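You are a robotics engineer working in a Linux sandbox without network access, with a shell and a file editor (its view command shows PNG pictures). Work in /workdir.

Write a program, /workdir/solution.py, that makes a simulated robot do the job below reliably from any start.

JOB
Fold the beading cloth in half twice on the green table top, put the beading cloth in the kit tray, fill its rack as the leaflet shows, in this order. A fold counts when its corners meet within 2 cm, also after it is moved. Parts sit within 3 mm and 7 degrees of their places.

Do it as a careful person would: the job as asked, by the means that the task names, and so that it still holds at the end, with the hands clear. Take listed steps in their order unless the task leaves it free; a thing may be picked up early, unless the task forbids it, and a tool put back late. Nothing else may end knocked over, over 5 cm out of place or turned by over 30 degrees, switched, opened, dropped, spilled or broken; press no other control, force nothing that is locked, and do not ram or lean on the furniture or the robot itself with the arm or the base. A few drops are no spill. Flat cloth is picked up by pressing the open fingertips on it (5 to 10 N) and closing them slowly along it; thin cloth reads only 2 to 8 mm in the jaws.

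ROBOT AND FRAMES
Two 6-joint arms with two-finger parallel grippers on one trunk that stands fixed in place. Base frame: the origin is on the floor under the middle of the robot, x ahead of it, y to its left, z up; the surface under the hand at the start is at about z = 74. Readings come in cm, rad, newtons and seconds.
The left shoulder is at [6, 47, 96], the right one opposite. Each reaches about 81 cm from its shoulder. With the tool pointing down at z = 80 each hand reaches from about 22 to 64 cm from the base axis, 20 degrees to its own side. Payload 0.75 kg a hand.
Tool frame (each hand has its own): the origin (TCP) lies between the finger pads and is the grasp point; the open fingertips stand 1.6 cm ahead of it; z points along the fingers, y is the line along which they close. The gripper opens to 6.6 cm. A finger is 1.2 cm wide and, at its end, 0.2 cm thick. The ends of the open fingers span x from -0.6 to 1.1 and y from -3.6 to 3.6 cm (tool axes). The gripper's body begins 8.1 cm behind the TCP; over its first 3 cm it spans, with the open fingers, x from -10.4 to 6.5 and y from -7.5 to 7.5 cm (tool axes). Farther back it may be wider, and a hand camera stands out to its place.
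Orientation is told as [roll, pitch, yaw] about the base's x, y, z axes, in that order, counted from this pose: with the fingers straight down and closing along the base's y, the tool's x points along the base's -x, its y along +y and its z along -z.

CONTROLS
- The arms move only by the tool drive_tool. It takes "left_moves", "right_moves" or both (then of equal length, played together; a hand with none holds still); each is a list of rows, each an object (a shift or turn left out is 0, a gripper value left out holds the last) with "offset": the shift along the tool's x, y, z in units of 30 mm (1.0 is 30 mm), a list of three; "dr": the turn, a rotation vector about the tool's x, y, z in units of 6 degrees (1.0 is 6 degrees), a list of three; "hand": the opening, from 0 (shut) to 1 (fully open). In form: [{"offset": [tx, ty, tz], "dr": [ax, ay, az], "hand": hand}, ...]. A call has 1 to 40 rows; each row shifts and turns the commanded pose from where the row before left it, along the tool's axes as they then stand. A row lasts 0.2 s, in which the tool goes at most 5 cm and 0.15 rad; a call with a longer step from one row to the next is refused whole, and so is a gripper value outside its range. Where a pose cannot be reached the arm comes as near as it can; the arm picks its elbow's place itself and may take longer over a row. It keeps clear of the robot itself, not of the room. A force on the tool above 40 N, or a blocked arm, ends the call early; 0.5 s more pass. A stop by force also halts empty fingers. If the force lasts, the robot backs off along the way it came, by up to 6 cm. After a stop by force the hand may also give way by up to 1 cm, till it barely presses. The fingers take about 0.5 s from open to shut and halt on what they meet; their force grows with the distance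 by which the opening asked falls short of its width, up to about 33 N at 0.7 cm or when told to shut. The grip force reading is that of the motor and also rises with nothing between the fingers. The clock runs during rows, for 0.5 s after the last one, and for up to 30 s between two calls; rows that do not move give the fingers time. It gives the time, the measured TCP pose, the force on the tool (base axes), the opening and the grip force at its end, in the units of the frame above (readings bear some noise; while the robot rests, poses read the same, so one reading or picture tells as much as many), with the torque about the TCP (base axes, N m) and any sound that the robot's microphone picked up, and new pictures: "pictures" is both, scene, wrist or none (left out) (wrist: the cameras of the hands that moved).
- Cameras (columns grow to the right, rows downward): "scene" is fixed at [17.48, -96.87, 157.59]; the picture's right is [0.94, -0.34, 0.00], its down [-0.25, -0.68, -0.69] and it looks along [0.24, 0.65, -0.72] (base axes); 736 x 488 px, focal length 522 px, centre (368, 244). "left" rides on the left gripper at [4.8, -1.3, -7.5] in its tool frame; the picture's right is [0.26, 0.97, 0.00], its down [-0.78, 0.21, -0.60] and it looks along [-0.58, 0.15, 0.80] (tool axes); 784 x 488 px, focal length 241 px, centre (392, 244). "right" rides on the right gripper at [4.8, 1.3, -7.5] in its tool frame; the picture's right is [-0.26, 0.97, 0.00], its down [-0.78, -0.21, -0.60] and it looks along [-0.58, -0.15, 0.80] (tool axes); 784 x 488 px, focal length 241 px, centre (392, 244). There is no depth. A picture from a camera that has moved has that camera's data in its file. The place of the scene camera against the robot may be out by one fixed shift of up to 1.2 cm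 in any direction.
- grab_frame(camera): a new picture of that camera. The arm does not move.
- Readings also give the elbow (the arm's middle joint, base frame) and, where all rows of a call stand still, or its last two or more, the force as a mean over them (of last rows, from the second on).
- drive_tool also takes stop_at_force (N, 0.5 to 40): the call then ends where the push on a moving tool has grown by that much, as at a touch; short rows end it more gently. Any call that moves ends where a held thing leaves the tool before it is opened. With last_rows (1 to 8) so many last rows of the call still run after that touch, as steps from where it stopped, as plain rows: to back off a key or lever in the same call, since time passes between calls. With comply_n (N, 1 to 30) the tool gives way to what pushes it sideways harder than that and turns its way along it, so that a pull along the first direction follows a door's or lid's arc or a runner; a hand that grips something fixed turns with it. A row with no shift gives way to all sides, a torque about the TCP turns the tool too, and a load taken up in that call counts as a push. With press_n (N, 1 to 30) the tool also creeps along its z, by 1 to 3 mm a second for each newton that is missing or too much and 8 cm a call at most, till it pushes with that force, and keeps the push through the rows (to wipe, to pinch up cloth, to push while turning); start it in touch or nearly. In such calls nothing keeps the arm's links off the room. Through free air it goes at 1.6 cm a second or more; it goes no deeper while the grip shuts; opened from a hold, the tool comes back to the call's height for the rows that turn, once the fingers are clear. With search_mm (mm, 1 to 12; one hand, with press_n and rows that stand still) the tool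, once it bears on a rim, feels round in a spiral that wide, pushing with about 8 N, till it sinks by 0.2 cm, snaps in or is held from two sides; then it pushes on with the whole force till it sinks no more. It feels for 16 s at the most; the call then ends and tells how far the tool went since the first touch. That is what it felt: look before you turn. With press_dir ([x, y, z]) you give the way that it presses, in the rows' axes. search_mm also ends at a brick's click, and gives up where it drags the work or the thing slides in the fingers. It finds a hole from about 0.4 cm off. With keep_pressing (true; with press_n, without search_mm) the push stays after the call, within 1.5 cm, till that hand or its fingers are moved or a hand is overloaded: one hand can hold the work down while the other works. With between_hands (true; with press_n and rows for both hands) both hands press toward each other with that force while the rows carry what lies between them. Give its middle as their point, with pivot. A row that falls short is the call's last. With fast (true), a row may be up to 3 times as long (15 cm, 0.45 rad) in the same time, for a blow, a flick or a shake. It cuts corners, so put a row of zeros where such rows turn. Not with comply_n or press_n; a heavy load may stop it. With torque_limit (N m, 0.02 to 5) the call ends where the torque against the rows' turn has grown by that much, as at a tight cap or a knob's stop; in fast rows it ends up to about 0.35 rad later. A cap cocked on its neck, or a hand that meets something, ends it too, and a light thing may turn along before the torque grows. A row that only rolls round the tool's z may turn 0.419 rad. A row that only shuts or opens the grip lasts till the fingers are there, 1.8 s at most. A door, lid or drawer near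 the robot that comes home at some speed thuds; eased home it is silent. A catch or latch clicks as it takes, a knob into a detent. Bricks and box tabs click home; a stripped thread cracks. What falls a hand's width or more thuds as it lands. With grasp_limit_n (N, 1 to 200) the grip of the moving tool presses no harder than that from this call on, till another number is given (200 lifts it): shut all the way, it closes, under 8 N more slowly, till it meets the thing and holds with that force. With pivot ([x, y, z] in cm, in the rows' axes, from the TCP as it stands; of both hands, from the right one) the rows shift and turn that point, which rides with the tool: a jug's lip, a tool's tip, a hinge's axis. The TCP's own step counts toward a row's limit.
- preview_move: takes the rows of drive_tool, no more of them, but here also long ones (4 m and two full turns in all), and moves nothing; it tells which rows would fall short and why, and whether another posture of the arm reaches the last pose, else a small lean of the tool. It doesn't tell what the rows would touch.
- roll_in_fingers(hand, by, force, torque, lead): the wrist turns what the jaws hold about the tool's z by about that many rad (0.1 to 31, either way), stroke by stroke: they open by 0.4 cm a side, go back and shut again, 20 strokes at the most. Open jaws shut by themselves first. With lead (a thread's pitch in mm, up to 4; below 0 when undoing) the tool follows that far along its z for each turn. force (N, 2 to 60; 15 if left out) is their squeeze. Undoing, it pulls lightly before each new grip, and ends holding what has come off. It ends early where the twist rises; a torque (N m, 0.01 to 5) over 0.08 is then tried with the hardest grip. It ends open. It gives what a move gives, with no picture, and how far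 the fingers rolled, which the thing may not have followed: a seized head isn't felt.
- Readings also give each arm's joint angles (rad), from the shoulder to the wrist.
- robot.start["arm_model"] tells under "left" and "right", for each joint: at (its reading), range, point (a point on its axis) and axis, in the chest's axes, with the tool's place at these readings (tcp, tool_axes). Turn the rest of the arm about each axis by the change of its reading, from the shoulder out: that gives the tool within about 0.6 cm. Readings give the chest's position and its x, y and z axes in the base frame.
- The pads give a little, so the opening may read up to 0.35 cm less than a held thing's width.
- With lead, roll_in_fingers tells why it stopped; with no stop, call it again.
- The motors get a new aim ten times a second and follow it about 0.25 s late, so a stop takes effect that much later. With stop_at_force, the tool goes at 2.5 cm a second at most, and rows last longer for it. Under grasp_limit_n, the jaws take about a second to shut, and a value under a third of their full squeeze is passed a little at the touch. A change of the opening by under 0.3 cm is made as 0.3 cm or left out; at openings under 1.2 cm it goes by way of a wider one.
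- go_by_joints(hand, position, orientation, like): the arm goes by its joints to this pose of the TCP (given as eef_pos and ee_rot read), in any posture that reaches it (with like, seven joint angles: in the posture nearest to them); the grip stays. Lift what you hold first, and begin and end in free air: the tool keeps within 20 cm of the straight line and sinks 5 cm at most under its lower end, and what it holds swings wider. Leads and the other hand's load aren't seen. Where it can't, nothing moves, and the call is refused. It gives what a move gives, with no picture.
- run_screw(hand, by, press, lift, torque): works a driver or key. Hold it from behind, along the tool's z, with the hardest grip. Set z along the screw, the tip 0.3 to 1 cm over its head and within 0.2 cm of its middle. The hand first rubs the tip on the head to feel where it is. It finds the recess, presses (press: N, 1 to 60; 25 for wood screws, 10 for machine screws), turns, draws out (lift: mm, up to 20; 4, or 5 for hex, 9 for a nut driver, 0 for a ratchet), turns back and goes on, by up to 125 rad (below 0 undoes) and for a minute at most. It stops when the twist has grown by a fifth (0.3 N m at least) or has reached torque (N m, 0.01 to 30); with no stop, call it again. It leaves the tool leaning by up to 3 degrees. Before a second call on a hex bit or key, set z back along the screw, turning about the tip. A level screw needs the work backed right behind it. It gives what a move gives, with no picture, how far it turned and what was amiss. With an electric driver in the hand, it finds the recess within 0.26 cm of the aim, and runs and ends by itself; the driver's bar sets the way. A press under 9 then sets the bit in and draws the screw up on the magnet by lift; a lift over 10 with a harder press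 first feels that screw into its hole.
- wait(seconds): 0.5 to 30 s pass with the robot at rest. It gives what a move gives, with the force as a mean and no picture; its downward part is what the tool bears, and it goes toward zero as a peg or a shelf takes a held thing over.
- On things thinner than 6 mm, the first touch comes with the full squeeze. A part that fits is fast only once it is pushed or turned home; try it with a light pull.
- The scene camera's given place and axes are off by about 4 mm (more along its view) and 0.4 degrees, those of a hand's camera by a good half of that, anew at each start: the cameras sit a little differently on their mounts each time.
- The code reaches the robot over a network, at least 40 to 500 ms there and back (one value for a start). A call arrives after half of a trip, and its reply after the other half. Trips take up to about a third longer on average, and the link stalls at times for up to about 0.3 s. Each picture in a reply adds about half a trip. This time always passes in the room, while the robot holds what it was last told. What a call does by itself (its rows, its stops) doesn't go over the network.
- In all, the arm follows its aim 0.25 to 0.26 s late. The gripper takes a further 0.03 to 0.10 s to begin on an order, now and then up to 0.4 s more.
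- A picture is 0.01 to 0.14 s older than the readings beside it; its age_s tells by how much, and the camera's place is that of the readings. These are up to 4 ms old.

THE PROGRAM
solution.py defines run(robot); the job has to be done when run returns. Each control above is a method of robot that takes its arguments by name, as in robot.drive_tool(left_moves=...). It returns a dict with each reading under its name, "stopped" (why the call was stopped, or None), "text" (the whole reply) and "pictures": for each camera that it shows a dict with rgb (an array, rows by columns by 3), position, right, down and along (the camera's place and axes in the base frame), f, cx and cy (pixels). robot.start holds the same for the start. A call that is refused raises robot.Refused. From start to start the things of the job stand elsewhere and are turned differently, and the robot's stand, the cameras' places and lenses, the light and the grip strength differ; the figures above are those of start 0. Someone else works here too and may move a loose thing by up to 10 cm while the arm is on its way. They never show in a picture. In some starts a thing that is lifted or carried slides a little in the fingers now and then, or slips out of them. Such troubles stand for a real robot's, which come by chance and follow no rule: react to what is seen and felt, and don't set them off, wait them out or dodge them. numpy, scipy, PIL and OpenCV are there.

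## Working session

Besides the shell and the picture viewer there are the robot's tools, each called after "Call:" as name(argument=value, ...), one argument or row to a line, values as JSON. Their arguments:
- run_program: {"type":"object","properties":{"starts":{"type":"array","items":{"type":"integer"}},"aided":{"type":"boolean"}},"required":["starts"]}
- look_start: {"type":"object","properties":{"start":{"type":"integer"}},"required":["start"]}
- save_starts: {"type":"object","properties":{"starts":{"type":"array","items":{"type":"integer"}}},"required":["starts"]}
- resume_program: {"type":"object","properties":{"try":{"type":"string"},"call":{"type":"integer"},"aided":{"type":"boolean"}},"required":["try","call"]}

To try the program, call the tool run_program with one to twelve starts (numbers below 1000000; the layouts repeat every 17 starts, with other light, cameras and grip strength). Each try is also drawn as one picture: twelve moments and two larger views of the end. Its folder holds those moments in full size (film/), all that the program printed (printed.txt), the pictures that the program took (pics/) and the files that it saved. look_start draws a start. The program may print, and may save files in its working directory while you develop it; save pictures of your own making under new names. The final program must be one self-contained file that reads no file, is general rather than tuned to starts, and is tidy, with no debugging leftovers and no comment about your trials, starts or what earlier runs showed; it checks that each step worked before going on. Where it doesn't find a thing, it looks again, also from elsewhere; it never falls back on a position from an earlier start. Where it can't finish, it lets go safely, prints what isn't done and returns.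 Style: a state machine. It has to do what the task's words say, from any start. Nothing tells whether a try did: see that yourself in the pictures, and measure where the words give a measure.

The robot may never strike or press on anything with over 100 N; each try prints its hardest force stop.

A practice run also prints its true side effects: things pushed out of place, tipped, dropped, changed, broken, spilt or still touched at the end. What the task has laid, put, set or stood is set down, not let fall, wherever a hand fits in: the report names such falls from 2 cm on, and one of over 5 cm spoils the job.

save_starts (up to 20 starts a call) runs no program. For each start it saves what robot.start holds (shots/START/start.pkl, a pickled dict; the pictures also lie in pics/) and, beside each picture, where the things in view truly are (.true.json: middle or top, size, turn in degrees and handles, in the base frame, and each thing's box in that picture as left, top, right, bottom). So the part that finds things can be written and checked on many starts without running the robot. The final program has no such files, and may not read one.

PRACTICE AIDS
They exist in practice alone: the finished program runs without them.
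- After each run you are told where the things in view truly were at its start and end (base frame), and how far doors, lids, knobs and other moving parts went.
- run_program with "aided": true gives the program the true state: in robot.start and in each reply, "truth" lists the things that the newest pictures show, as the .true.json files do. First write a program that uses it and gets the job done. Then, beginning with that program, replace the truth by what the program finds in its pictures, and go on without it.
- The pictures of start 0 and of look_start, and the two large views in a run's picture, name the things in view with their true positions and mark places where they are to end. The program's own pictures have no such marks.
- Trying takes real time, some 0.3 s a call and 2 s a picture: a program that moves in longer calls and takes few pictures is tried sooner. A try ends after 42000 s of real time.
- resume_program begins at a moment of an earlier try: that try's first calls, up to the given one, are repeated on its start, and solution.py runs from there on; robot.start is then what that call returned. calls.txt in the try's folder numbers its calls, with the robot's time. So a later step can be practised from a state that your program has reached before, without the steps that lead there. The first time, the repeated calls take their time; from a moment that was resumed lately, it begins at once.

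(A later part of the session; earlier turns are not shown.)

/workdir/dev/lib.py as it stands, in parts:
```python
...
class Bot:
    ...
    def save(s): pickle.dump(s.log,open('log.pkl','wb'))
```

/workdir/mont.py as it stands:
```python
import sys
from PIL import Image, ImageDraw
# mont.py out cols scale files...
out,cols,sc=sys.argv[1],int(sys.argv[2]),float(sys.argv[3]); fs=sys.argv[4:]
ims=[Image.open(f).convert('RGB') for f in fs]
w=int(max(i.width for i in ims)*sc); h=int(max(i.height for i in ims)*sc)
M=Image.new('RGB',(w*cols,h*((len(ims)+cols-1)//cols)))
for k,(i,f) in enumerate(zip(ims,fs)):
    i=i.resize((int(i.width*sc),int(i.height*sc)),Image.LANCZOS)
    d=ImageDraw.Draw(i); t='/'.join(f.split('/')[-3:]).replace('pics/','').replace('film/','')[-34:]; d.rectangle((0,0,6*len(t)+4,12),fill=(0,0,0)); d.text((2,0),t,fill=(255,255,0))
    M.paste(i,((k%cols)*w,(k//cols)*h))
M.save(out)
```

```bash
cd /workdir; cat src/c_world.py src/d_rig.py
```

```text
# -------------------------------------------------------------- calibration

class World:
    """Kalman filter over both arms' errors and the poses of the table and the tray."""

    ARM_SPREAD = np.array([0.045] * 6 + [0.008] * 4 + [0.4] * 3 + [0.25] * 9)
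    PLAY = np.array([0.12, 0.12, 0.1, 0.004, 0.004, 0.004])  # what no model of the arm foretells

    def __init__(self):
        n = len(self.ARM_SPREAD)
        self.slots = {"left": slice(0, n), "right": slice(n, 2 * n)}
        self.state = np.zeros(2 * n + 6)
        self.spread = np.diag(np.r_[self.ARM_SPREAD, self.ARM_SPREAD, 4.0, 4.0, 0.06, 1.0, 1.0, 0.04] ** 2)
        self.mount = {side: mounted_camera(side, np.zeros(6)) for side in SIDES}
        self.table_found = self.tray_found = False
        self.filled = set()
        for side in SIDES:  # the TCP is known to be read nearly right
            A = np.zeros((3, len(self.state)))
            A[:, self.slots[side]] = self.error_terms(side, np.array([40.0, 20.0 * SIGN[side], 85.0]), attitude(0))[:3]
            gain = self.spread @ A.T @ np.linalg.inv(A @ self.spread @ A.T + 0.5 ** 2 * np.eye(3))
            self.spread -= gain @ A @ self.spread

    @property
    def table(self):
        return self.state[-6:-3]

    @property
    def tray(self):
        return self.state[-3:]

    @staticmethod
    def error_terms(side, p, R):
        """How joint offsets, sag and a smooth position error shift and turn the tool."""
        axes, places = arm_joints(side, p, R)
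        joints = np.vstack([np.cross(axes, p - places).T, axes.T])
        weight = p - 10 * R[:, 2] - 4 * R[:, 0]
        load = (np.cross(weight - places, -UP) * axes).sum(axis=1) / [1, 45, 30, 5, 5, 1]
        where = (p - [40.0, 20.0 * SIGN[side], 85.0]) / 20
        field = np.kron(np.r_[1.0, where], np.eye(3))
        return np.hstack([joints, (joints * load)[:, 1:5], np.vstack([field, 0 * field])])

    def error(self, side, p, R):
        return self.error_terms(side, p, R) @ self.state[self.slots[side]]

    def true_pose(self, side, p, R):
        e = self.error(side, p, R)
        return p + e[:3], turn(e[3:]) @ R

    def read_pose(self, side, p, R):
        """The reading at which the tool truly has this pose."""
        q, Q = p, R
        for _ in range(2):
            e = self.error(side, q, Q)
            q, Q = p - e[:3], turn(-e[3:]) @ R
        return q, Q

    def camera(self, side, p, R):
        centre, axes = self.mount[side]
        return p + R @ centre, R @ axes

    def on_table(self, points, margin=0.0):
        return (abs(into_frame(self.table, points)[..., :2]) < TABLE_HALF - margin).all(axis=-1)

    def in_tray(self, points, margin=0.0):
        local = into_frame(self.tray, points)
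        return (abs(local[..., 0] - TRAY_LENGTH / 2) < TRAY_LENGTH / 2 + margin) & (abs(local[..., 1]) < TRAY_HALF + margin)

    def set_tray(self, pose):
        self.state[-3:] = pose
        self.spread[-3:, :] = self.spread[:, -3:] = 0.0
        self.spread[-3:, -3:] = np.diag([0.7, 0.7, 0.025]) ** 2
        self.tray_found = True

    def edges(self, view):
        """Known edges as (kind, points, tangents) in their own frames, outside to the left."""
        (x, y), z = TABLE_HALF, TABLE_Z - 0.1
        eye = into_frame(self.table, view.centre)
        out = [("table", *segment((-x, y, z), (x, y, z), 50)), ("table", *segment((x, -y, z), (-x, -y, z), 50)),
               ("seam", *segment((x, y, z), (x, -y, z), 80))]
        if eye[0] > -x:
            out.append(("table", *segment((-x, -y, z), (-x, y, z), 120)))
        if self.tray_found:
            eye, w = into_frame(self.tray, view.centre), TRAY_HALF
            near = RACK_Z if eye[0] > 0 else TABLE_Z
            out.append(("tray", *segment((0, -w, near), (0, w, near), 30)))
            for s in (1, -1):
                if s * eye[1] < w:
                    for a, b, top in ((0, RACK_DEPTH, RACK_Z), (RACK_DEPTH + 1, TRAY_LENGTH, RIM_Z)):
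                        out.append(("tray", *segment(*[(a, s * w, top), (b, s * w, top)][::s], int(b - a))))
            for name, (y, radius) in HOLES.items():
                if name not in self.filled:
                    points, tangents = circle(np.array([RACK_X, y, RACK_Z]), radius)
                    out.append(("hole", points, -tangents))
        return out

    def locate(self, side, view, p, R, learn=True):
        """Fit the true tool pose of a picture to the known edges; view.tool gets it."""
        A = np.zeros((12, len(self.state)))
        A[:6, self.slots[side]] = self.error_terms(side, p, R)
        A[6:, -6:] = np.eye(6)
        mean = A @ self.state
        prior = A @ self.spread @ A.T + np.diag(np.r_[self.PLAY, np.zeros(6)] ** 2)
        precision = np.linalg.inv(prior)

        def pixels(z, points, on_tray):
            placed = np.where(on_tray[:, None], from_frame(z[9:], points), from_frame(z[6:9], points))
            return project(placed, *self.camera(side, p + z[:3], turn(z[3:6]) @ R), view.lens)

        def settle(z):
            view.tool = (p + z[:3], turn(z[3:6]) @ R)
            view.centre, view.axes = self.camera(side, *view.tool)

        z, spread, information = mean, prior, np.zeros((12, 12))
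        settle(z)
        edges = self.edges(view)
        kinds = np.concatenate([[kind] * len(points) for kind, points, _ in edges])
        points, tangents = (np.vstack([edge[k] for edge in edges]) for k in (1, 2))
        on_tray = (kinds == "tray") | (kinds == "hole")
        view.rack_fit = 0
        for least in (4.0, 4.0, 3.0, 2.5, 2.0):
            uv = pixels(z, points, on_tray)
            normal = unit(pixels(z, points + 0.01 * tangents, on_tray) - uv)[:, ::-1] * [1, -1]
            J = np.array([((pixels(z + d, points, on_tray) - uv) * normal).sum(axis=1) for d in np.eye(12) * 1e-5]).T / 1e-5
            reach = least + 3 * np.sqrt(((J @ spread) * J).sum(axis=1))
            placed = np.where(on_tray[:, None], from_frame(z[9:], points), from_frame(z[6:9], points))
            span = view.lens[0] / norm(placed - view.centre)
            usable = view.sees(placed) & (reach < np.where(kinds == "hole", 1.3 * span, np.where(on_tray, 45, 150)))
            found, hit = self.find_edges(view, kinds, uv, normal, np.minimum(reach, 70), usable)
            if hit.sum() < 12:
                break
            scale = np.maximum(reach[hit] / 4, 0.7)
            for shrink in (2.0, 1.0, 0.5):
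                z, information = robust_fit(
                    lambda x: ((pixels(x, points[hit], on_tray[hit]) - found[hit]) * normal[hit]).sum(axis=1),
                    z, mean, precision, np.maximum(scale * shrink, 0.7), rounds=2)
            information *= 0.25  # neighbouring edge points share their errors
            spread = np.linalg.inv(precision + 0.3 * information)
            settle(z)
            close = hit & (abs(((pixels(z, points, on_tray) - found) * normal).sum(axis=1)) < 1.2)
            view.rack_fit = int((close & (kinds == "hole")).sum())
            view.rack_due = int((usable & (kinds == "hole")).sum())
            view.fit = (int(close.sum()), int(hit.sum()), int(usable.sum()), found[close], found[hit & ~close])  #DBG
        view.z, view.info, view.surprise = z, information, z - mean  #DBG
        if learn:
            gain = self.spread @ A.T @ precision
            self.state = self.state + gain @ (z - mean)
            self.spread = self.spread - gain @ (prior - np.linalg.inv(precision + information)) @ gain.T

    @staticmethod
    def find_edges(view, kinds, uv, normal, reach, usable):
        """Search across each edge for the change of colour that belongs to its kind."""
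        found, hit = uv.copy(), np.zeros(len(uv), bool)
        looks = {"table": (view.tint, 0.035), "seam": (view.blue.clip(0, 0.3), 0.045),
                 "tray": (-view.red.clip(0, 0.25), 0.04), "hole": (view.light, 0.15)}
        table, cloth = view.is_table().astype(np.float32), view.is_cloth().astype(np.float32)
        for kind, (image, least) in looks.items():
            i = np.flatnonzero(usable & (kinds == kind))
            if len(i) == 0:
                continue
            offset, strength = scan(image, uv[i], normal[i], reach[i])
            found[i] = uv[i] + normal[i] * offset[:, None]
            inner, outer = found[i] - 4 * normal[i], found[i] + 4 * normal[i]
            good = (strength > least) & view.open_at(inner) & view.open_at(outer)
            good &= (sample(cloth, inner) < 0.5) | (kind == "hole")
            if kind == "table":
                good &= (sample(table, inner) > 0.5) & (sample(table, outer) < 0.5) & (sample(cloth, outer) < 0.5)
            elif kind == "seam":
                good &= (sample(table, inner) > 0.5) & (sample(view.blue, outer) > 0.12) & (sample(view.red, outer) < 0.04)
            elif kind == "tray":
                good &= sample(view.red, outer) < 0.07
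            else:
                good &= sample(view.is_wood().astype(np.float32), outer) + (sample(view.rgb[..., 1], outer) > 240) > 0.5
            hit[i] = good
        return found, hit

    def find_table(self, views):
        """Lay the table's rectangle over the green that the pictures show."""
        cell = 1.0
        grid = level_grid((-30, -130), (150, 130), cell, TABLE_Z)
        votes = np.zeros(grid.shape[:2], np.float32)
        for view in views:
            green, seen = view.from_above(view.is_table(), grid)
            dark, _ = view.from_above((view.rgb.max(axis=2) < 0.35 * view.level) | view.is_cloth(), grid)
            votes += seen * (green - 0.4 * (1 - green) * (1 - dark))
        size = np.round(2 * TABLE_HALF / cell).astype(int)
        score = cv2.boxFilter(votes, -1, (int(size[1]), int(size[0])), normalize=False, borderType=cv2.BORDER_CONSTANT)
        if score.max() < 400:
            return False
        best = score > score.max() - 10
        self.state[-6:-3] = np.r_[grid[best].mean(axis=0)[:2], 0.0]
        self.table_found = True
        return True

    def search_tray(self, views):
        """The pose at which the tray's outline best covers the wood on the table, or None."""
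        cell, best = 0.4, (0.0, None)
        local = level_grid((-3, -TRAY_HALF - 3), (TRAY_LENGTH + 3, TRAY_HALF + 3), cell, RIM_Z)
        inside = (abs(local[..., 0] - TRAY_LENGTH / 2) < TRAY_LENGTH / 2) & (abs(local[..., 1]) < TRAY_HALF)
        template = np.where(inside, 1.0, -1.5).astype(np.float32)
        for y, radius in HOLES.values():
            template[np.hypot(local[..., 0] - RACK_X, local[..., 1] - y) < radius] = -3.0
        for yaw in self.table[2] + np.radians(np.arange(-24, 25, 2)):
            grid = from_frame((*self.table[:2], yaw), level_grid((-40, -68), (40, 68), cell, RIM_Z))
            votes = np.zeros(grid.shape[:2], np.float32)
            for view in views:
                wood = view.is_wood() & (view.rgb[..., 0] > 0.8 * view.level)
                vote, seen = view.from_above(wood.astype(np.float32) - view.is_table(), grid)
                votes += vote * seen * self.on_table(grid)
            score = cv2.matchTemplate(votes / len(views), template, cv2.TM_CCORR)
            i, j = np.unravel_index(score.argmax(), score.shape)
            if score[i, j] > best[0]:
                origin = grid[i, j] - turn(UP * yaw) @ local[0, 0]
                best = (score[i, j], np.array([origin[0], origin[1], yaw]))
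        dbg("tray score", best)  #DBG
        return best[1] if best[0] * cell ** 2 > 150 else None


# ------------------------------------------------------------------- motion

class Rig:
    """Both arms, moved in true poses, and their calibrated cameras."""

    def __init__(self, robot):
        self.robot, self.reply, self.world = robot, robot.start, World()
        self.green = {side: (-0.085, -0.2) for side in SIDES}
        self.aim = {side: self.reading(side) for side in SIDES}  # the commanded poses, as read
        self.calls = 0  #DBG
        self.truth = robot.start.get("truth")  #DBG

    def reading(self, side):
        R = Rotation.from_euler("xyz", self.reply[side + "_ee_rot"]).as_matrix() @ POINTING_DOWN
        return np.array(self.reply[side + "_eef_pos"]), R

    def pose(self, side):
        return self.world.true_pose(side, *self.reading(side))

    def opening(self, side):
        return self.reply[side + "_opening"]

    def drive(self, rows, **options):
        """Play each side's rows; returns why the arms stopped early, or None."""
        count = max(len(r) for r in rows.values())
        for first in range(0, count, 40):
            chunk = {side: (r + [{}] * (count - len(r)))[first:first + 40] for side, r in rows.items()}
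            extras = {key: value for key, value in options.items() if key != "pictures" or first + 40 >= count}
            self.reply = self.robot.drive_tool(**{side + "_moves": r for side, r in chunk.items()}, **extras)
            for side, played in chunk.items():
                p, R = self.aim[side]
                for row in played:
                    p, R = p + R @ row.get("offset", (0, 0, 0)) * 3, R @ turn(np.radians(row.get("dr", (0, 0, 0))) * 6)
                lost = self.reply["stopped"] or "press_n" in options or norm(p - self.reading(side)[0]) > 2.5
                self.aim[side] = self.reading(side) if lost else (p, R)
            self.calls += 1  #DBG
            self.truth = self.reply.get("truth") or self.truth  #DBG
            dbg(f"  [{self.calls}] t{self.reply['t']} w{time.time() - T0:.0f} n{count}", *[f"{s[0]} {self.pose(s)[0]} {np.degrees(self.pose(s)[1][2, 1]):.2f} F{self.reply[s + '_wrist_force'][2]} T{(self.pose(s)[1].T @ self.reply[s + '_torque'])[0]:.2f} o{self.opening(s)} g{self.reply[s + '_gripper_force']}" for s in rows], *options.keys(), self.reply["stopped"] or "")  #DBG
            if self.reply["stopped"]:
                break
        return self.reply["stopped"]

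    def rows(self, ways, step=3.5, jaw=None):
        """Rows that take the hands together through their lists of true poses.

        A pose may have the jaws' opening as a third item; jaw sets it at once.
        """
        rows = {side: [] for side in ways}
        now = {side: self.aim[side] for side in ways}
        width = {side: self.opening(side) for side in ways}
        for stage in zip(*ways.values()):
            goals = {side: self.world.read_pose(side, *pose[:2]) for side, pose in zip(ways, stage)}
            legs = {side: (p - now[side][0], now[side][1].T @ turn_between(now[side][1], R)) for side, (p, R) in goals.items()}
            count = int(max(np.ceil(max(norm(d) / step, norm(w) / min(0.14, 0.05 * step), 1)) for d, w in legs.values()))
            for (side, (d, w)), pose in zip(legs.items(), stage):
                for i in range(count):
                    R = now[side][1] @ turn(w * i / count)
                    row = {"offset": (R.T @ d / count / 3).tolist(), "dr": (np.degrees(w) / count / 6).tolist()}
                    if len(pose) > 2:
                        row["hand"] = float(np.clip(np.interp(i + 1, [0, count], [width[side], pose[2]]) / JAW, 0, 1))
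                    elif jaw is not None:
                        row["hand"] = float(np.clip(jaw / JAW, 0, 1))
                    rows[side].append(row)
                width[side] = pose[2] if len(pose) > 2 else width[side]
            now = goals
        return rows

    def move(self, ways, step=3.5, jaw=None, rest=0, **options):
        return self.drive({side: r + [{}] * rest for side, r in self.rows(ways, step, jaw).items()}, **options)

    def go(self, side, p, R=None, **options):
        return self.move({side: [(np.asarray(p, float), self.pose(side)[1] if R is None else R)]}, **options)

    def jaws(self, sides, width, rows=2, **options):
        return self.drive({side: [{"hand": float(np.clip(width / JAW, 0, 1))}] * rows for side in sides}, **options)

    @staticmethod
    def backed_off(side, p, R, rise):
        """A pose a little above this one, from which every joint comes down the same way."""
        axes, places = arm_joints(side, p, R)
        J = np.vstack([np.cross(axes, p - places).T, axes.T])
        back = np.linalg.lstsq(J, np.r_[UP * rise, 0, 0, 0], rcond=1e-3)[0]
        back[[1, 2, 4]] = np.where(back[[1, 2, 4]] < 0, -1, 1) * np.maximum(abs(back[[1, 2, 4]]), 0.018)
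        back[[0, 3, 5]] = 0.014, -0.025, 0.03
        d, w = np.split(J @ back, 2)
        return p + d, turn(w) @ R

    def settle(self, goals, within=0.15, tries=4, rise=1.0, **options):
        """Bring the hands exactly to their true poses; returns whether they are there.

        Each try comes down the same way, so friction holds the joints back
        alike and even a very small correction is followed.
        """
        for _ in range(tries):
            backs = {side: self.backed_off(side, p, R, rise) for side, (p, R) in goals.items()}
            ways = {side: [backs[side], backs[side], goal, goal, goal] for side, goal in goals.items()}
            if self.move(ways, step=2.5, **options):
                return False
            for side in goals:
                self.aim[side] = self.reading(side)
            dbg("     settle", {s[0]: (p - self.pose(s)[0], np.degrees(turn_between(self.pose(s)[1], R))) for s, (p, R) in goals.items()})  #DBG
            goals = {side: (p, R) for side, (p, R) in goals.items()
                     if max(norm(p - self.pose(side)[0]), 20 * norm(turn_between(self.pose(side)[1], R))) > within}
            if not goals:
                return True
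        return False

    def view(self, side, learn=True):
        """The hand's picture in the last reply, with the fingers masked and the pose fitted."""
        view = View(self.reply["pictures"][side], self.green[side])
        self.green[side] = view.green
        view.centre, view.axes = self.world.mount[side]
        for sign in (1, -1):
            for hull in FINGER_HULLS:
                outline = np.round(view.pixel(place_finger(hull, self.opening(side), sign))).astype(np.int32)
                cv2.fillConvexPoly(view.blind, cv2.convexHull(outline), 1)
        view.blind = cv2.dilate(view.blind, np.ones((5, 5), np.uint8))
        view.tool = self.pose(side)
        view.centre, view.axes = self.world.camera(side, *view.tool)
        if self.world.table_found:
            self.world.locate(side, view, *self.reading(side), learn=learn)
            dbg("     view", side, getattr(view, "fit", [0] * 3)[:3], view.rack_fit, view.surprise[:3], np.degrees(view.surprise[3:6]))  #DBG
        pickle.dump(dict(side=side, pic=self.reply["pictures"][side], centre=view.centre, axes=view.axes, tool=view.tool, blind=np.packbits(view.blind), opening=self.opening(side), reading=self.reading(side), truth=self.truth, world=self.world.__dict__), open(f"v{self.calls:03d}_{side}.pkl", "wb"))  #DBG
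        return view

    def look(self, *sides, learn=True):
        """Fresh pictures from hands at rest."""
        for _ in range(3):
            self.drive({side: [{}] for side in sides}, pictures="wrist")
            if all(side in self.reply["pictures"] for side in sides):
                return [self.view(side, learn) for side in sides]
        raise Trouble("a hand camera gives no picture")
```

```bash
cd /workdir; cat src/e_cloth.py dev/exp.py e10.py; cat build.py last.sh
```

```text
# -------------------------------------------------------------------- cloth

class Cloth:
    """The cloth's outline on a level surface, put together from some pictures.

    Its corners run near left, near right, far right, far left.
    """

    CELL = 0.15

    def __init__(self, views, centre, z=TABLE_Z + 0.1, span=42.0):
        grid = level_grid(centre[:2] - span, centre[:2] + span, self.CELL, z)
        orange, weight = np.zeros((2,) + grid.shape[:2], np.float32)
        for view in views:
            value, seen = view.from_above(view.is_cloth(), grid)
            dark, _ = view.from_above(view.rgb.max(axis=2) < 0.22 * view.level, grid)
            sharpness = seen * (dark < 0.1) * ((view.centre[2] - z) / norm(grid - view.centre) ** 2) ** 4
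            orange += value * sharpness
            weight += sharpness
        mask = cv2.morphologyEx((orange > 0.5 * weight).astype(np.uint8), cv2.MORPH_CLOSE, np.ones((7, 7), np.uint8))
        mask = cv2.morphologyEx(mask, cv2.MORPH_OPEN, np.ones((3, 3), np.uint8))
        outlines = cv2.findContours(mask, cv2.RETR_EXTERNAL, cv2.CHAIN_APPROX_NONE)[0]
        outline = max(outlines, key=cv2.contourArea, default=np.zeros((1, 1, 2), np.int32))
        self.area = cv2.contourArea(outline) * self.CELL ** 2
        j, i = outline[:, 0].T
        self.edge = grid[i, j]
        self.clear = cv2.erode((weight > 0).astype(np.uint8), np.ones((7, 7), np.uint8))[i, j] > 0
        self.mask, self.grid = mask, grid  #DBG
        yaw = wrap(-np.radians(cv2.minAreaRect(outline)[2]), np.pi / 2)
        self.ahead, self.left = toward(yaw), toward(yaw + np.pi / 2)
        found = [self.corner(a * self.ahead, b * self.left) for a, b in ((-1, 1), (-1, -1), (1, -1), (1, 1))]
        self.corners, self.sure = (np.array(column) for column in zip(*found))
        self.centre = self.corners.mean(axis=0)
        self.size = np.array([np.ptp(self.edge @ self.ahead), np.ptp(self.edge @ self.left)])

    def corner(self, a, b):
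        """The corner between the edges that face a and b, and whether both are in plain sight there."""
        tip = self.edge[np.argmax(self.edge @ (a + b))]
        u, v = (self.edge - tip) @ a, (self.edge - tip) @ b
        lines = []
        for across, along in ((u, v), (v, u)):
            near = self.clear & (along < -0.5) & (along > -4.0) & (abs(across) < -0.6 * along)
            if near.sum() < 12:
                return tip, False
            lines.append(np.polyfit(along[near], across[near], 1))
        shift = np.linalg.solve([[1.0, -lines[0][0]], [-lines[1][0], 1.0]], [lines[0][1], lines[1][1]])
        return (tip + shift[0] * a + shift[1] * b, True) if norm(shift) < 0.8 else (tip, False)

    def rim(self, through, direction):
        """Where the line through a point leaves the cloth in this direction."""
        off = abs((self.edge - through) @ np.cross(UP, direction))
        return through + direction * ((self.edge[off < off.min() + 1.0] - through) @ direction).max()
def boot(robot):
    rig=Rig(robot); W=rig.world; r0=robot.start
    shots={h:[(View(r0['pictures'][h]),rig.opening(h))] for h in SIDES}
    for h in SIDES: W.mount[h]=mounted_camera(h,fit_mount(h,shots[h]))
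    W.find_table([View(r0['pictures']['scene'])]+[rig.view(h) for h in SIDES])
    vs=[rig.view(h) for h in SIDES]
    rig.move({"left":[(np.array([33,20,96.]),attitude(-0.3))],"right":[(np.array([28,-27,96.]),attitude(0.0))]}); vs+=rig.look(*SIDES)
    W.set_tray(W.search_tray(vs)); dbg('tray0',W.tray)
    vs[-1]=rig.view('right'); rig.vs=vs
    dbg('table',W.table,'tray',W.tray)
    return rig
def keep(rig): pickle.dump(rig.world.__dict__,open('/workdir/world.pkl','wb'))
def again(robot):
    rig=Rig(robot); rig.world.__dict__.update(pickle.load(open('/workdir/world.pkl','rb'))); return rig
def corners(rig,tag=''):
    t=[t for t in (rig.truth or []) if t['name']=='beading cloth']
    if not t: return np.zeros((4,3))
    t=t[0]; dbg(tag,'TRUE',t['own_corners'],t['top_z'],t['lies_open']); return np.array(t['own_corners'])
def snap(rig,tag='',sides=SIDES):
    rig.drive({h:[{}] for h in sides},pictures='both'); return corners(rig,tag)
def variant(L):
    import os
    k=0
    while True:
        try: os.mkdir(f'/workdir/vars/{k}'); break
        except FileExistsError: k+=1
    dbg('VARIANT',k,L[k%len(L)]); return L[k%len(L)]
def leaning(h,tip,yaw,to,most=57.5,least=0):
    for lean in np.radians(np.arange(least,70,2)):
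        R=attitude(yaw,lean,to); p=tip-R[:,2]*TIP
        if stretch(h,p,R)<most: break
    return p,R
def pinch(rig,G,op=6.5,force=9,n=14):
    rig.move({h:[(p+UP*6,R)] for h,(p,R) in G.items()},jaw=op)
    rig.settle({h:(p+UP*0.9,R) for h,(p,R) in G.items()},within=0.25,tries=3)
    for h in G:
        dn=(G[h][1].T@-UP).tolist()
        rig.drive({h:[{}]*5},press_n=force,press_dir=dn,keep_pressing=True)
    for h in G:
        dn=(G[h][1].T@-UP).tolist()
        rig.drive({h:[{}]*7},press_n=force+2,press_dir=dn,comply_n=1,keep_pressing=True)
    dn=np.mean([G[h][1].T@-UP for h in G],axis=0).tolist()
    for _ in range(6):
        if not rig.drive({h:[{'hand':float(w)/JAW,'dr':[0,0,0.1*(-1)**i]} for i,w in enumerate(np.r_[np.arange(rig.opening(h)-op/n,1.1,-op/n),0,0,0,0])] for h in G},press_n=force,comply_n=1,press_dir=dn): break
def report(c,tag=''):
    dbg(tag,'PAIRS',np.round([norm(c[a]-c[b]) for a,b in((0,3),(1,2),(0,1),(3,2),(0,2),(1,3))],1))

def drag(rig,D,force=3,R=None):
    "D: side -> (from, to)"
    Rr={h:R or attitude(-SIGN[h]*np.pi/2) for h in D}
    rig.move({h:[(at_height(a,TABLE_Z+TIP+6),Rr[h])] for h,(a,b) in D.items()},jaw=0)
    rig.settle({h:(at_height(a,TABLE_Z+TIP+1.3),Rr[h]) for h,(a,b) in D.items()},within=0.4,tries=2)
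    rig.drive({h:[{}]*5 for h in D},press_n=force); snap(rig,'pressed',['right'])
    rig.drive({h:[{'offset':(Rr[h].T@at_height(b-a,0)/24).tolist()}]*8+[{}] for h,(a,b) in D.items()},press_n=force)
    rig.move({h:[(rig.pose(h)[0]+UP*7,Rr[h])] for h in D},step=2)
LAY=((-3.5,14.3),(0.5,13.0),(5,9.8),(9,5.8),(12,2.8),(14.5,1.4))
LET=((15.4,1.4,1.5),(16.6,1.8,3),(17.4,3,4.2),(17.4,8,4.2))
def reaching(side, tip, R, axis, most=57.5):
    for angle in np.radians(np.arange(0, 61, 2)):
        poses = [(tip - Q[:, 2] * TIP, Q) for Q in (turn(axis * s * angle) @ R for s in (1, -1))]
        best = min(poses, key=lambda pose: stretch(side, *pose))
        if stretch(side, *best) < most: break
    return best
def tip(rig,h):
    p,R=rig.pose(h); return p+R[:,2]*TIP
def gather(rig,G,op,force,lev=6):
    n=lambda h:max(rig.opening(k) for k in G)/rig.opening(h)
    rig.settle({h:(p+UP*0.9,R) for h,(p,R) in G.items()},within=0.25,tries=3)
    dn=np.mean([R.T@-UP for _,R in G.values()],axis=0).tolist()
    rig.drive({h:[{}]*5 for h in G},press_n=force,press_dir=dn)
    rig.drive({h:[{}]*lev for h in G},press_n=force+2,comply_n=1,press_dir=dn)
    for _ in range(6):
        if not rig.drive({h:[{'hand':float(w)/JAW,'dr':[0,0,0.1*(-1)**i]} for i,w in enumerate(np.r_[np.linspace(rig.opening(h),1.15,10)[1:],0,0,0,0])] for h in G},press_n=force,comply_n=1,press_dir=dn): break

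def hang_and_lay(rig,G,hem,d,tag,slack=0.1):
    T={h:at_height(tip(rig,h),TABLE_Z) for h in G}; C=(T['left']+T['right'])/2; r=unit(T['left']-T['right']); half=norm(T['left']-C)-slack
    tw=turn(UP*wrap(heading(d)+np.pi/2-heading(r),np.pi)); r2=tw@r
    up=lambda h,z: reaching(h,C+SIGN[h]*half*r+UP*z,G[h][1],r,58)
    at=lambda h,s,z,*w: (*reaching(h,hem+d*s+SIGN[h]*half*r2+UP*z,tw@G[h][1],r2),*w)
    rig.move({h:[up(h,6),up(h,12),up(h,19),at(h,-6,19),at(h,-4.8,17)] for h in G},step=2.5,rest=1); snap(rig,tag+' hang'); dbg('SPAN',2*half,norm(tip(rig,'left')-tip(rig,'right')),tip(rig,'left'),tip(rig,'right'))
    for h in G: rig.aim[h]=rig.reading(h)
    rig.move({h:[at(h,*a) for a in LAY] for h in G},step=1.8,rest=1); snap(rig,tag+' laid',['right']); dbg('SPAN',2*half,norm(tip(rig,'left')-tip(rig,'right')))
    rig.move({h:[at(h,*a) for a in LET] for h in G},step=1.2)
def aim(rig,M,R0,inset,z,op):
    for _ in range(3):
        r=unit(M['left']-M['right']); d=np.cross(r,UP); yaw=heading(r)
        rig.move({h:[reaching(h,at_height(M[h],TABLE_Z+12),turn(UP*yaw)@R0[h],d,58)] for h in SIDES},jaw=op,rest=1)
        old=dict(M); ok=True
        for h,v in zip(SIDES,rig.look(*SIDES)):
            c=Cloth([v],(old['left']+old['right'])/2,span=28,z=z[h]); a,b=np.argsort(-SIGN[h]*c.corners@r)[:2]
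            m=(c.corners[a]+c.corners[b])/2; o=np.cross(UP,unit(c.corners[b]-c.corners[a])); o*=np.sign(o@r)*SIGN[h]
            M[h]=c.rim(m-o*4,o)-o*inset[h]; dbg('own',h,c.corners[[a,b],:2].ravel(),c.sure[[a,b]],M[h]); ok&=c.sure[[a,b]].all() and norm(M[h]-old[h])<2.5
        if ok: break
    r=unit(M['left']-M['right']); d=np.cross(r,UP)
    return {h:reaching(h,at_height(M[h],z[h]+0.1),turn(UP*heading(r))@R0[h],d,58.5) for h in SIDES}

X=np.array([1.,0,0]); Y=np.array([0,1.,0])
def classic(rig,G,goal,d,tag):
    r=np.cross(UP,d); T={h:at_height(tip(rig,h),TABLE_Z) for h in G}; dbg('CLASSIC',T,goal)
    at=lambda h,f,s,z,*w: (*reaching(h,T[h]+(goal[h]-T[h])*f+d*s+UP*z,G[h][1],r),*w)
    rig.move({h:[at(h,0,2,5),at(h,.25,0,10),at(h,.5,0,13),at(h,.72,0,9)] for h in G},step=2,rest=1); snap(rig,tag+' hang',list(G))
    for h in G: rig.aim[h]=rig.reading(h)
    rig.move({h:[at(h,1,-2,3.6),at(h,1,0,1.8)] for h in G},step=1.5,rest=1); snap(rig,tag+' laid',list(G)); dbg('TIPS',[tip(rig,h) for h in G])
    rig.move({h:[at(h,1,1,1.8,1.5),at(h,1,2.5,2.0,3.5),at(h,1,5,2.6,4.5),at(h,1,5,8,4.5)] for h in G},step=1.2)
def run(robot):
    V=variant(['M42','S8','R','M62','S4','R'])
    rig=boot(robot); W=rig.world; pickle.dump(W.__dict__,open('world.pkl','wb'))
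    cl=Cloth(rig.vs,at_height(W.table,0)+[-8,0,0]); corners(rig)
    M={h:cl.rim(cl.centre,SIGN[h]*cl.left)-SIGN[h]*cl.left*1.8 for h in SIDES}
    G=aim(rig,M,{'left':attitude(-np.pi),'right':attitude(0)},dict(left=1.8,right=1.8),dict(left=74.1,right=74.1),4.2)
    gather(rig,G,4.2,6)
    lo=W.tray[1]+TRAY_HALF+17.2; yc=min(-4.5,cl.centre[1]) if lo<-4.5 else 4.2
    hem=np.array([max(29.0,W.table[0]-29),yc,TABLE_Z])
    hang_and_lay(rig,G,hem,X,'f1',0.2)
    rig.move({h:[(hem+[10,14*SIGN[h],14],attitude(-SIGN[h]*0.8)),(hem+[5,10.5*SIGN[h],19],attitude(0))] for h in SIDES},jaw=4.2,rest=1)
    report(snap(rig,'FOLD1')); vs={h:rig.view(h) for h in SIDES}; c=Cloth(vs.values(),hem+X*8,span=26,z=74.3); dbg('own',c.corners[:,:2].ravel(),c.sure)
    m=(c.corners[0]+c.corners[1])/2; ey=unit(c.corners[0]-c.corners[1]); ex=np.cross(ey,UP); yaw=heading(ex)
    if V[0]=='M':
        far,near=SIDES if yc>0 else SIDES[::-1]; op={far:int(V[1:])/10,near:4.2}
        R={far:attitude(yaw),near:attitude(yaw-SIGN[near]*np.pi,0.16,yaw)}; M={far:m+ex*13.6,near:m+ex*1.8}
        rig.move({h:[(vs[h].tool[0],attitude(-SIGN[h]*np.pi/2*(h==near))),(M[h]+[0,10.5*SIGN[h],16],R[h]),(*reaching(h,at_height(M[h]-ex*(h==far)*0,TABLE_Z+12),R[h],ey,58),op[h])] for h in SIDES},rest=1)
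        v=dict(zip(SIDES,rig.look(*SIDES))); cn=Cloth([v[near]],hem+X*8,span=26,z=74.3); cf=Cloth([v[far]],hem+X*8,span=26,z=74.9); co=Cloth([vs[far]],hem+X*8,span=26,z=74.3)
        mn=(cn.corners[0]+cn.corners[1])/2; mf=(cf.corners[2]+cf.corners[3])/2; dbg('own',cn.corners[:2,:2].ravel(),cn.sure,cf.corners[2:,:2].ravel(),cf.sure,'merged m',m,'mf',mf,'merged crease mid',(c.corners[2]+c.corners[3])/2)
        bow=(m-(c.corners[2]+c.corners[3])/2)@ey; dbg('BOW',bow)
        M={near:cn.rim(mn+ex*4,-ex)+ex*2.4,far:cf.rim(mf-ex*4,ex)-ex*2.0+ey*0.9}
        G={h:reaching(h,at_height(M[h],TABLE_Z+0.4),R[h],ey,58.5) for h in SIDES}
        rig.move({h:[(p+[0,0,3],R)] for h,(p,R) in G.items()})
        gather(rig,G,4.2,9); snap(rig,'pinched2')
        hang_and_lay(rig,G,np.array([hem[0]+8.0,yc+5,TABLE_Z]),-Y,'f2',0.0)
        rig.move({h:[(rig.pose(h)[0]+[0,9*SIGN[h],7],rig.pose(h)[1])] for h in SIDES})
    if V[0]=='S':
        row=m+ex*(8.0 if V=='S8' else 4.3); P=c.rim(row,-ey)+ey*2.0; goal=c.rim(row,ey)-ey*4.9
        R=attitude(yaw); rig.move({'left':[(np.array([33,28,96.]),attitude(0))],'right':[(P+UP*6,R)]})
        G={'right':(at_height(P,TABLE_Z+0.3+TIP),R)}; gather(rig,G,4.2,8); snap(rig,'pinched2',['right'])
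        classic(rig,G,{'right':at_height(goal,TABLE_Z)},ey,'f2')
        rig.move({'right':[(hem+[3,yc*0+2,18],attitude(0))]})
    if V=='R':
        S=at_height(m+ex*8.3,TABLE_Z); S2=np.array([max(27.5,W.table[0]-28.5)+16.2,cl.centre[1]*0.3,TABLE_Z]); sg=-1 if yc>0 else 1
        def pin(h,f,z):
            p=S+(S2-S)*f+turn(UP*sg*f*(np.pi/2-sg*yaw))@ey*SIGN[h]*10+UP*z
            return reaching(h,p,attitude(heading(p-shoulder(h))),np.cross(UP,unit(at_height(p-shoulder(h),0))),56)
        rig.move({h:[pin(h,0,4)] for h in SIDES},jaw=0); rig.move({h:[pin(h,0,-0.7)] for h in SIDES},step=1.5,rest=1)
        rig.move({h:[pin(h,f,-0.7) for f in np.arange(1,9)/8] for h in SIDES},step=1.5,rest=1)
        rig.move({h:[pin(h,1,7)] for h in SIDES})
        R={h:attitude(-SIGN[h]*np.pi/2,0.42,-SIGN[h]*np.pi/2) for h in SIDES}
        rig.move({h:[(S2+[-2,13*SIGN[h],13],R[h]),(S2+[-2,8*SIGN[h],17],R[h])] for h in SIDES},jaw=4.2,rest=1)
        report(snap(rig,'TURNED')); G={}; goal={}
        for h in SIDES:
            c=Cloth([rig.view(h)],S2,span=26,z=74.4); dbg('own',c.corners[:,:2].ravel(),c.sure); a,b=(0,3) if h=='left' else (1,2)
            d=unit(c.corners[b]-c.corners[a]); o=np.cross(UP,d)*SIGN[h]; row=(c.corners[a]+c.corners[b])/2-o*2.2
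            P=c.rim(row,-d)+d*2.0; goal[h]=at_height(c.rim(row,d)-d*4.9,TABLE_Z); Q=turn(UP*heading(d))@R[h]; G[h]=(at_height(P,TABLE_Z+0.3)-Q[:,2]*TIP,Q)
        rig.move({h:[(p+[0,0,4],R)] for h,(p,R) in G.items()})
        gather(rig,G,4.2,8); snap(rig,'pinched2')
        classic(rig,G,goal,d,'f2')
        rig.move({h:[(S2+[0,10*SIGN[h],15],R[h])] for h in SIDES})
    report(snap(rig,'FOLD2'))
#!/usr/bin/env python3
import glob,sys,re
src=''.join(open(f).read() for f in sorted(glob.glob('/workdir/src/*.py')))
if sys.argv[1:]==['final']:
    src=''.join(l for l in src.splitlines(True) if not l.rstrip().endswith('#DBG'))
    src=re.sub(r'\n{4,}','\n\n\n',src).rstrip()+'\n'
elif sys.argv[1:]:
    src+='\n'+open('/workdir/dev/exp.py').read()+'\n'+open(sys.argv[1]).read()
import os; os.system("rm -rf /workdir/vars/*")
compile(src,'solution.py','exec'); open('/workdir/solution.py','w').write(src)
#!/bin/bash
# last.sh N pattern : grep the logs of the newest N runs
for d in $(ls -d /workdir/runs/* | tail -$1); do echo "== $(basename $d)"; grep -E "$2" $d/log.txt | cut -c1-${3:-210}; done
```

```bash
cd /workdir; ls runs/017_start1/pics; python3 mont.py v/a.png 2 1 runs/017_start1/pics/0{22,31,33,35}_right.png runs/017_start1/pics/0{33,35,38}_scene.png runs/017_start1/pics/038_right.png
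```

```text
000_left.json
000_left.png
000_right.json
000_right.png
000_scene.json
000_scene.png
002_left.json
002_left.png
002_right.json
002_right.png
005_left.json
005_left.png
005_right.json
005_right.png
016_left.json
016_left.png
016_right.json
016_right.png
016_scene.json
016_scene.png
018_right.json
018_right.png
018_scene.json
018_scene.png
022_left.json
022_left.png
022_right.json
022_right.png
022_scene.json
022_scene.png
031_right.json
031_right.png
031_scene.json
031_scene.png
033_right.json
033_right.png
033_scene.json
033_scene.png
035_right.json
035_right.png
035_scene.json
035_scene.png
038_left.json
038_left.png
038_right.json
038_right.png
038_scene.json
038_scene.png
```

View /workdir/v/a.png

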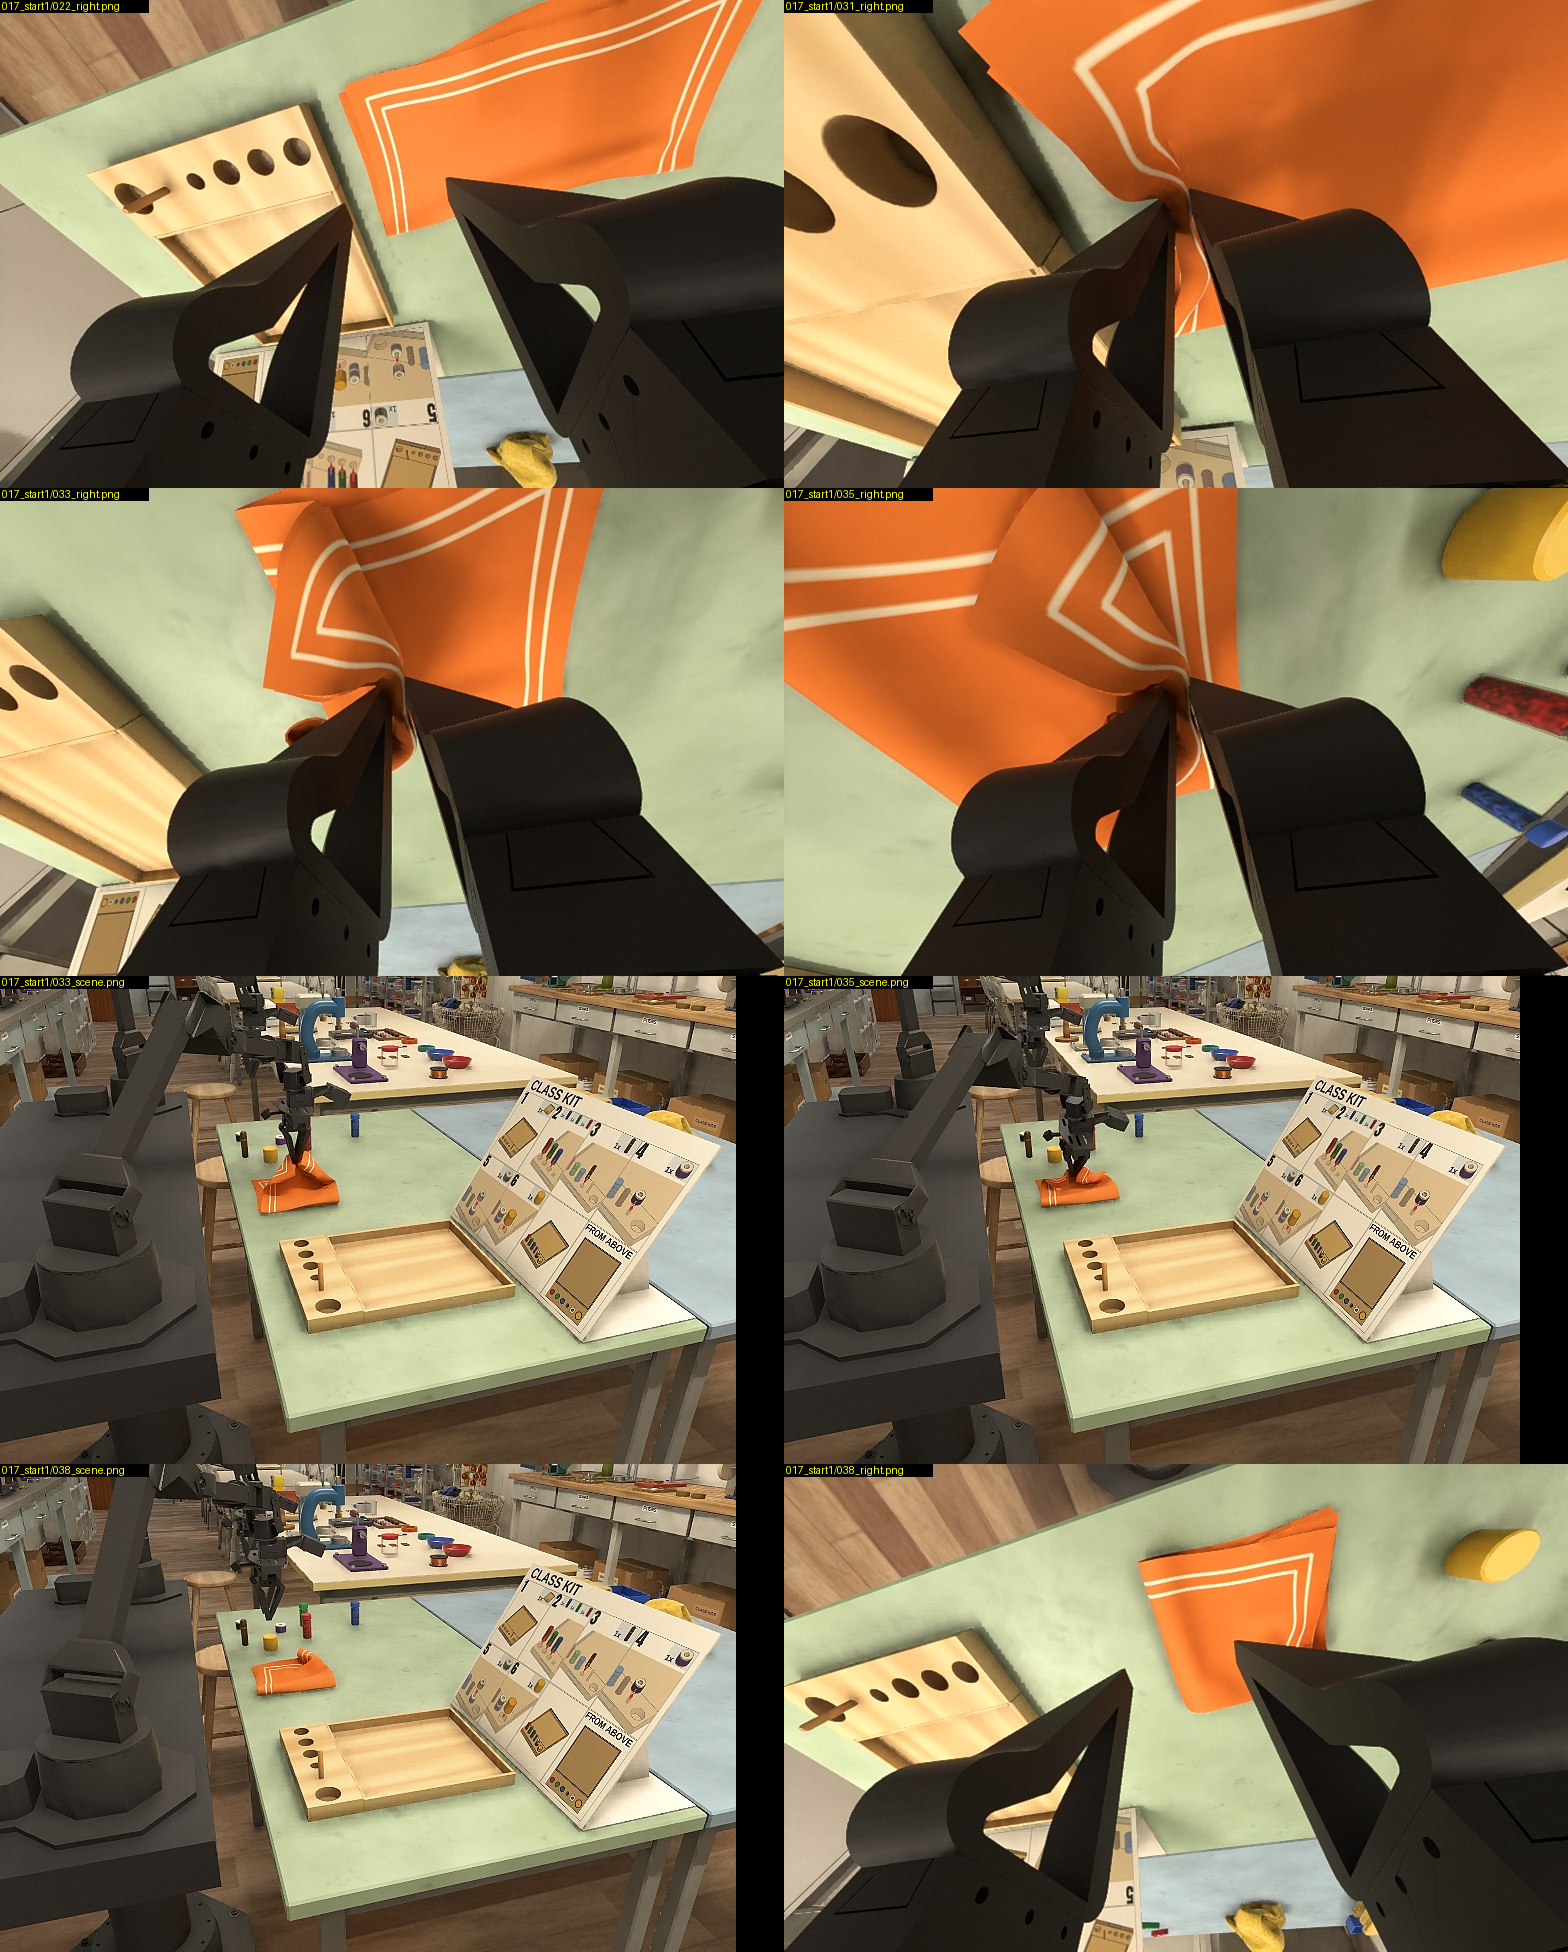

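```bash
cd /workdir; python3 -c "
from PIL import Image
ims=[Image.open(f'runs/017_start1/pics/{n}_scene.png').crop((210,130,380,250)).resize((680,480),Image.LANCZOS) for n in ('031','033','035','038')]
W=Image.new('RGB',(1360,960))
for i,m in enumerate(ims): W.paste(m,((i%2)*680,(i//2)*480))
W.save('v/a.png')"; grep -vE "settle|view" runs/017_start1/log.txt | tail -32 | cut -c1-200
```

```text
SPAN 27.35138482068177 27.302179971866057 [23.95  9.34 90.76] [ 23.93 -17.96  90.42]
  [13] t31.8 w161 n19 l [43.07  9.2  76.66] -0.79 F1.5 T0.04 o0.27 g14.1 r [ 43.41 -18.35  77.03] 0.63 F1.8 T-0.03 o0.27 g6.3 
  [14] t32.6 w170 n1 r [ 43.43 -18.35  77.02] 0.63 F0.5 T-0.06 o0.27 g6.5 pictures 
f1 laid TRUE [[29.1, 12.6, 74.3], [29.8, -19.7, 74.3], [30.2, -20.5, 74.1], [29.7, 11.8, 74.1]] 76.8 0.51
SPAN 27.35138482068177 27.547809041478676
  [15] t35.4 w188 n10 l [45.81  9.47 81.37] -1.76 F-3.6 T-0.03 o4.21 g0.1 r [ 45.89 -18.57  82.11] 2.00 F-4.3 T0.09 o4.19 g0.1 
  [16] t38.6 w197 n13 l [34.19  6.45 91.19] 1.62 F-4.3 T0.01 o4.21 g0.0 r [ 34.15 -15.94  92.16] -1.19 F-4.4 T-0.08 o4.19 g0.0 
  [17] t39.5 w203 n1 l [34.19  6.44 91.23] 1.62 F-4.0 T0.04 o4.21 g0.0 r [ 34.16 -15.92  92.19] -1.19 F-3.9 T-0.09 o4.19 g0.1 pictures 
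FOLD1 TRUE [[29.1, 12.6, 74.3], [29.7, -19.7, 74.2], [30.2, -20.5, 74.1], [29.7, 11.8, 74.1]] 75.5 0.53
 PAIRS [ 1.   0.9 32.3 32.3 33.1 31.5]
own [ 28.81  12.3   29.5  -20.4   45.53 -20.2   45.2   11.2 ] [ True  True  True  True]
  [18] t41.9 w210 n7 l [33.15 28.01 95.28] 0.09 F0.2 T-0.04 o4.21 g0.1 r [ 37.58 -17.93  80.75] 0.12 F2.8 T0.04 o4.19 g0.0 
  [19] t43.5 w214 n5 r [ 37.65 -17.86  77.04] 0.18 F2.6 T0.10 o4.19 g0.1 
  [20] t45.2 w221 n5 r [ 37.38 -18.2   76.79] -0.08 F2.7 T0.09 o4.19 g0.1 
  [21] t46.8 w238 n5 r [ 37.49 -18.05  75.78] 0.37 F13.8 T0.10 o4.16 g0.1 press_n press_dir 
  [22] t48.7 w264 n6 r [ 37.5  -18.06  75.78] 0.37 F12.3 T0.05 o4.16 g0.0 press_n comply_n press_dir 
  [23] t51.9 w303 n13 r [ 37.61 -18.01  75.82] 0.55 F10.4 T0.01 o0.7 g28.0 press_n comply_n press_dir 
  [24] t52.8 w316 n1 r [ 37.61 -18.01  75.82] 0.55 F10.7 T-0.01 o0.7 g28.0 pictures 
pinched2 TRUE [[29.0, 10.9, 74.2], [31.7, -20.9, 77.0], [32.2, -21.8, 75.4], [29.6, 10.1, 74.1]] 77.0 0.5
CLASSIC {'right': array([ 37.61, -18.  ,  74.  ])} {'right': array([36.93,  6.62, 74.  ])}
  [25] t56.7 w352 n16 r [37.13 -1.08 83.48] -1.24 F0.2 T-0.13 o0.62 g25.3 
  [26] t57.5 w360 n1 r [37.13 -1.07 83.48] -1.24 F1.0 T-0.14 o0.62 g25.3 pictures 
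f2 hang TRUE [[29.1, 11.0, 74.2], [35.9, -6.6, 81.6], [36.3, -6.5, 81.2], [29.6, 10.1, 74.1]] 85.0 0.3
  [27] t59.9 w383 n8 r [37.04  6.21 77.39] 13.37 F2.3 T0.11 o0.59 g24.7 
  [28] t60.8 w391 n1 r [37.03  6.23 77.39] 13.43 F2.9 T0.14 o0.59 g24.9 pictures 
f2 laid TRUE [[29.1, 11.0, 74.2], [32.8, 1.5, 76.9], [32.9, 1.9, 74.7], [29.6, 10.1, 74.1]] 78.6 0.25
TIPS [array([37.01,  6.62, 75.79])]
  [29] t64.0 w421 n12 r [36.39 10.75 81.28] 27.33 F-4.6 T-0.01 o4.51 g0.0 
  [30] t65.6 w427 n5 r [32.05 -2.11 91.07] -0.15 F0.4 T-0.11 o4.51 g0.1 
  [31] t66.4 w431 n1 l [32.97 28.23 95.23] 0.08 F-0.3 T0.00 o4.21 g0.0 r [31.99 -2.26 91.09] -0.38 F-0.9 T-0.11 o4.51 g0.0 pictures 
FOLD2 TRUE [[29.1, 11.0, 74.2], [29.5, 11.4, 74.4], [30.5, 11.1, 74.8], [29.6, 10.1, 74.1]] 78.6 0.26
 PAIRS [1.  1.1 0.6 1.5 1.5 1.3]
```

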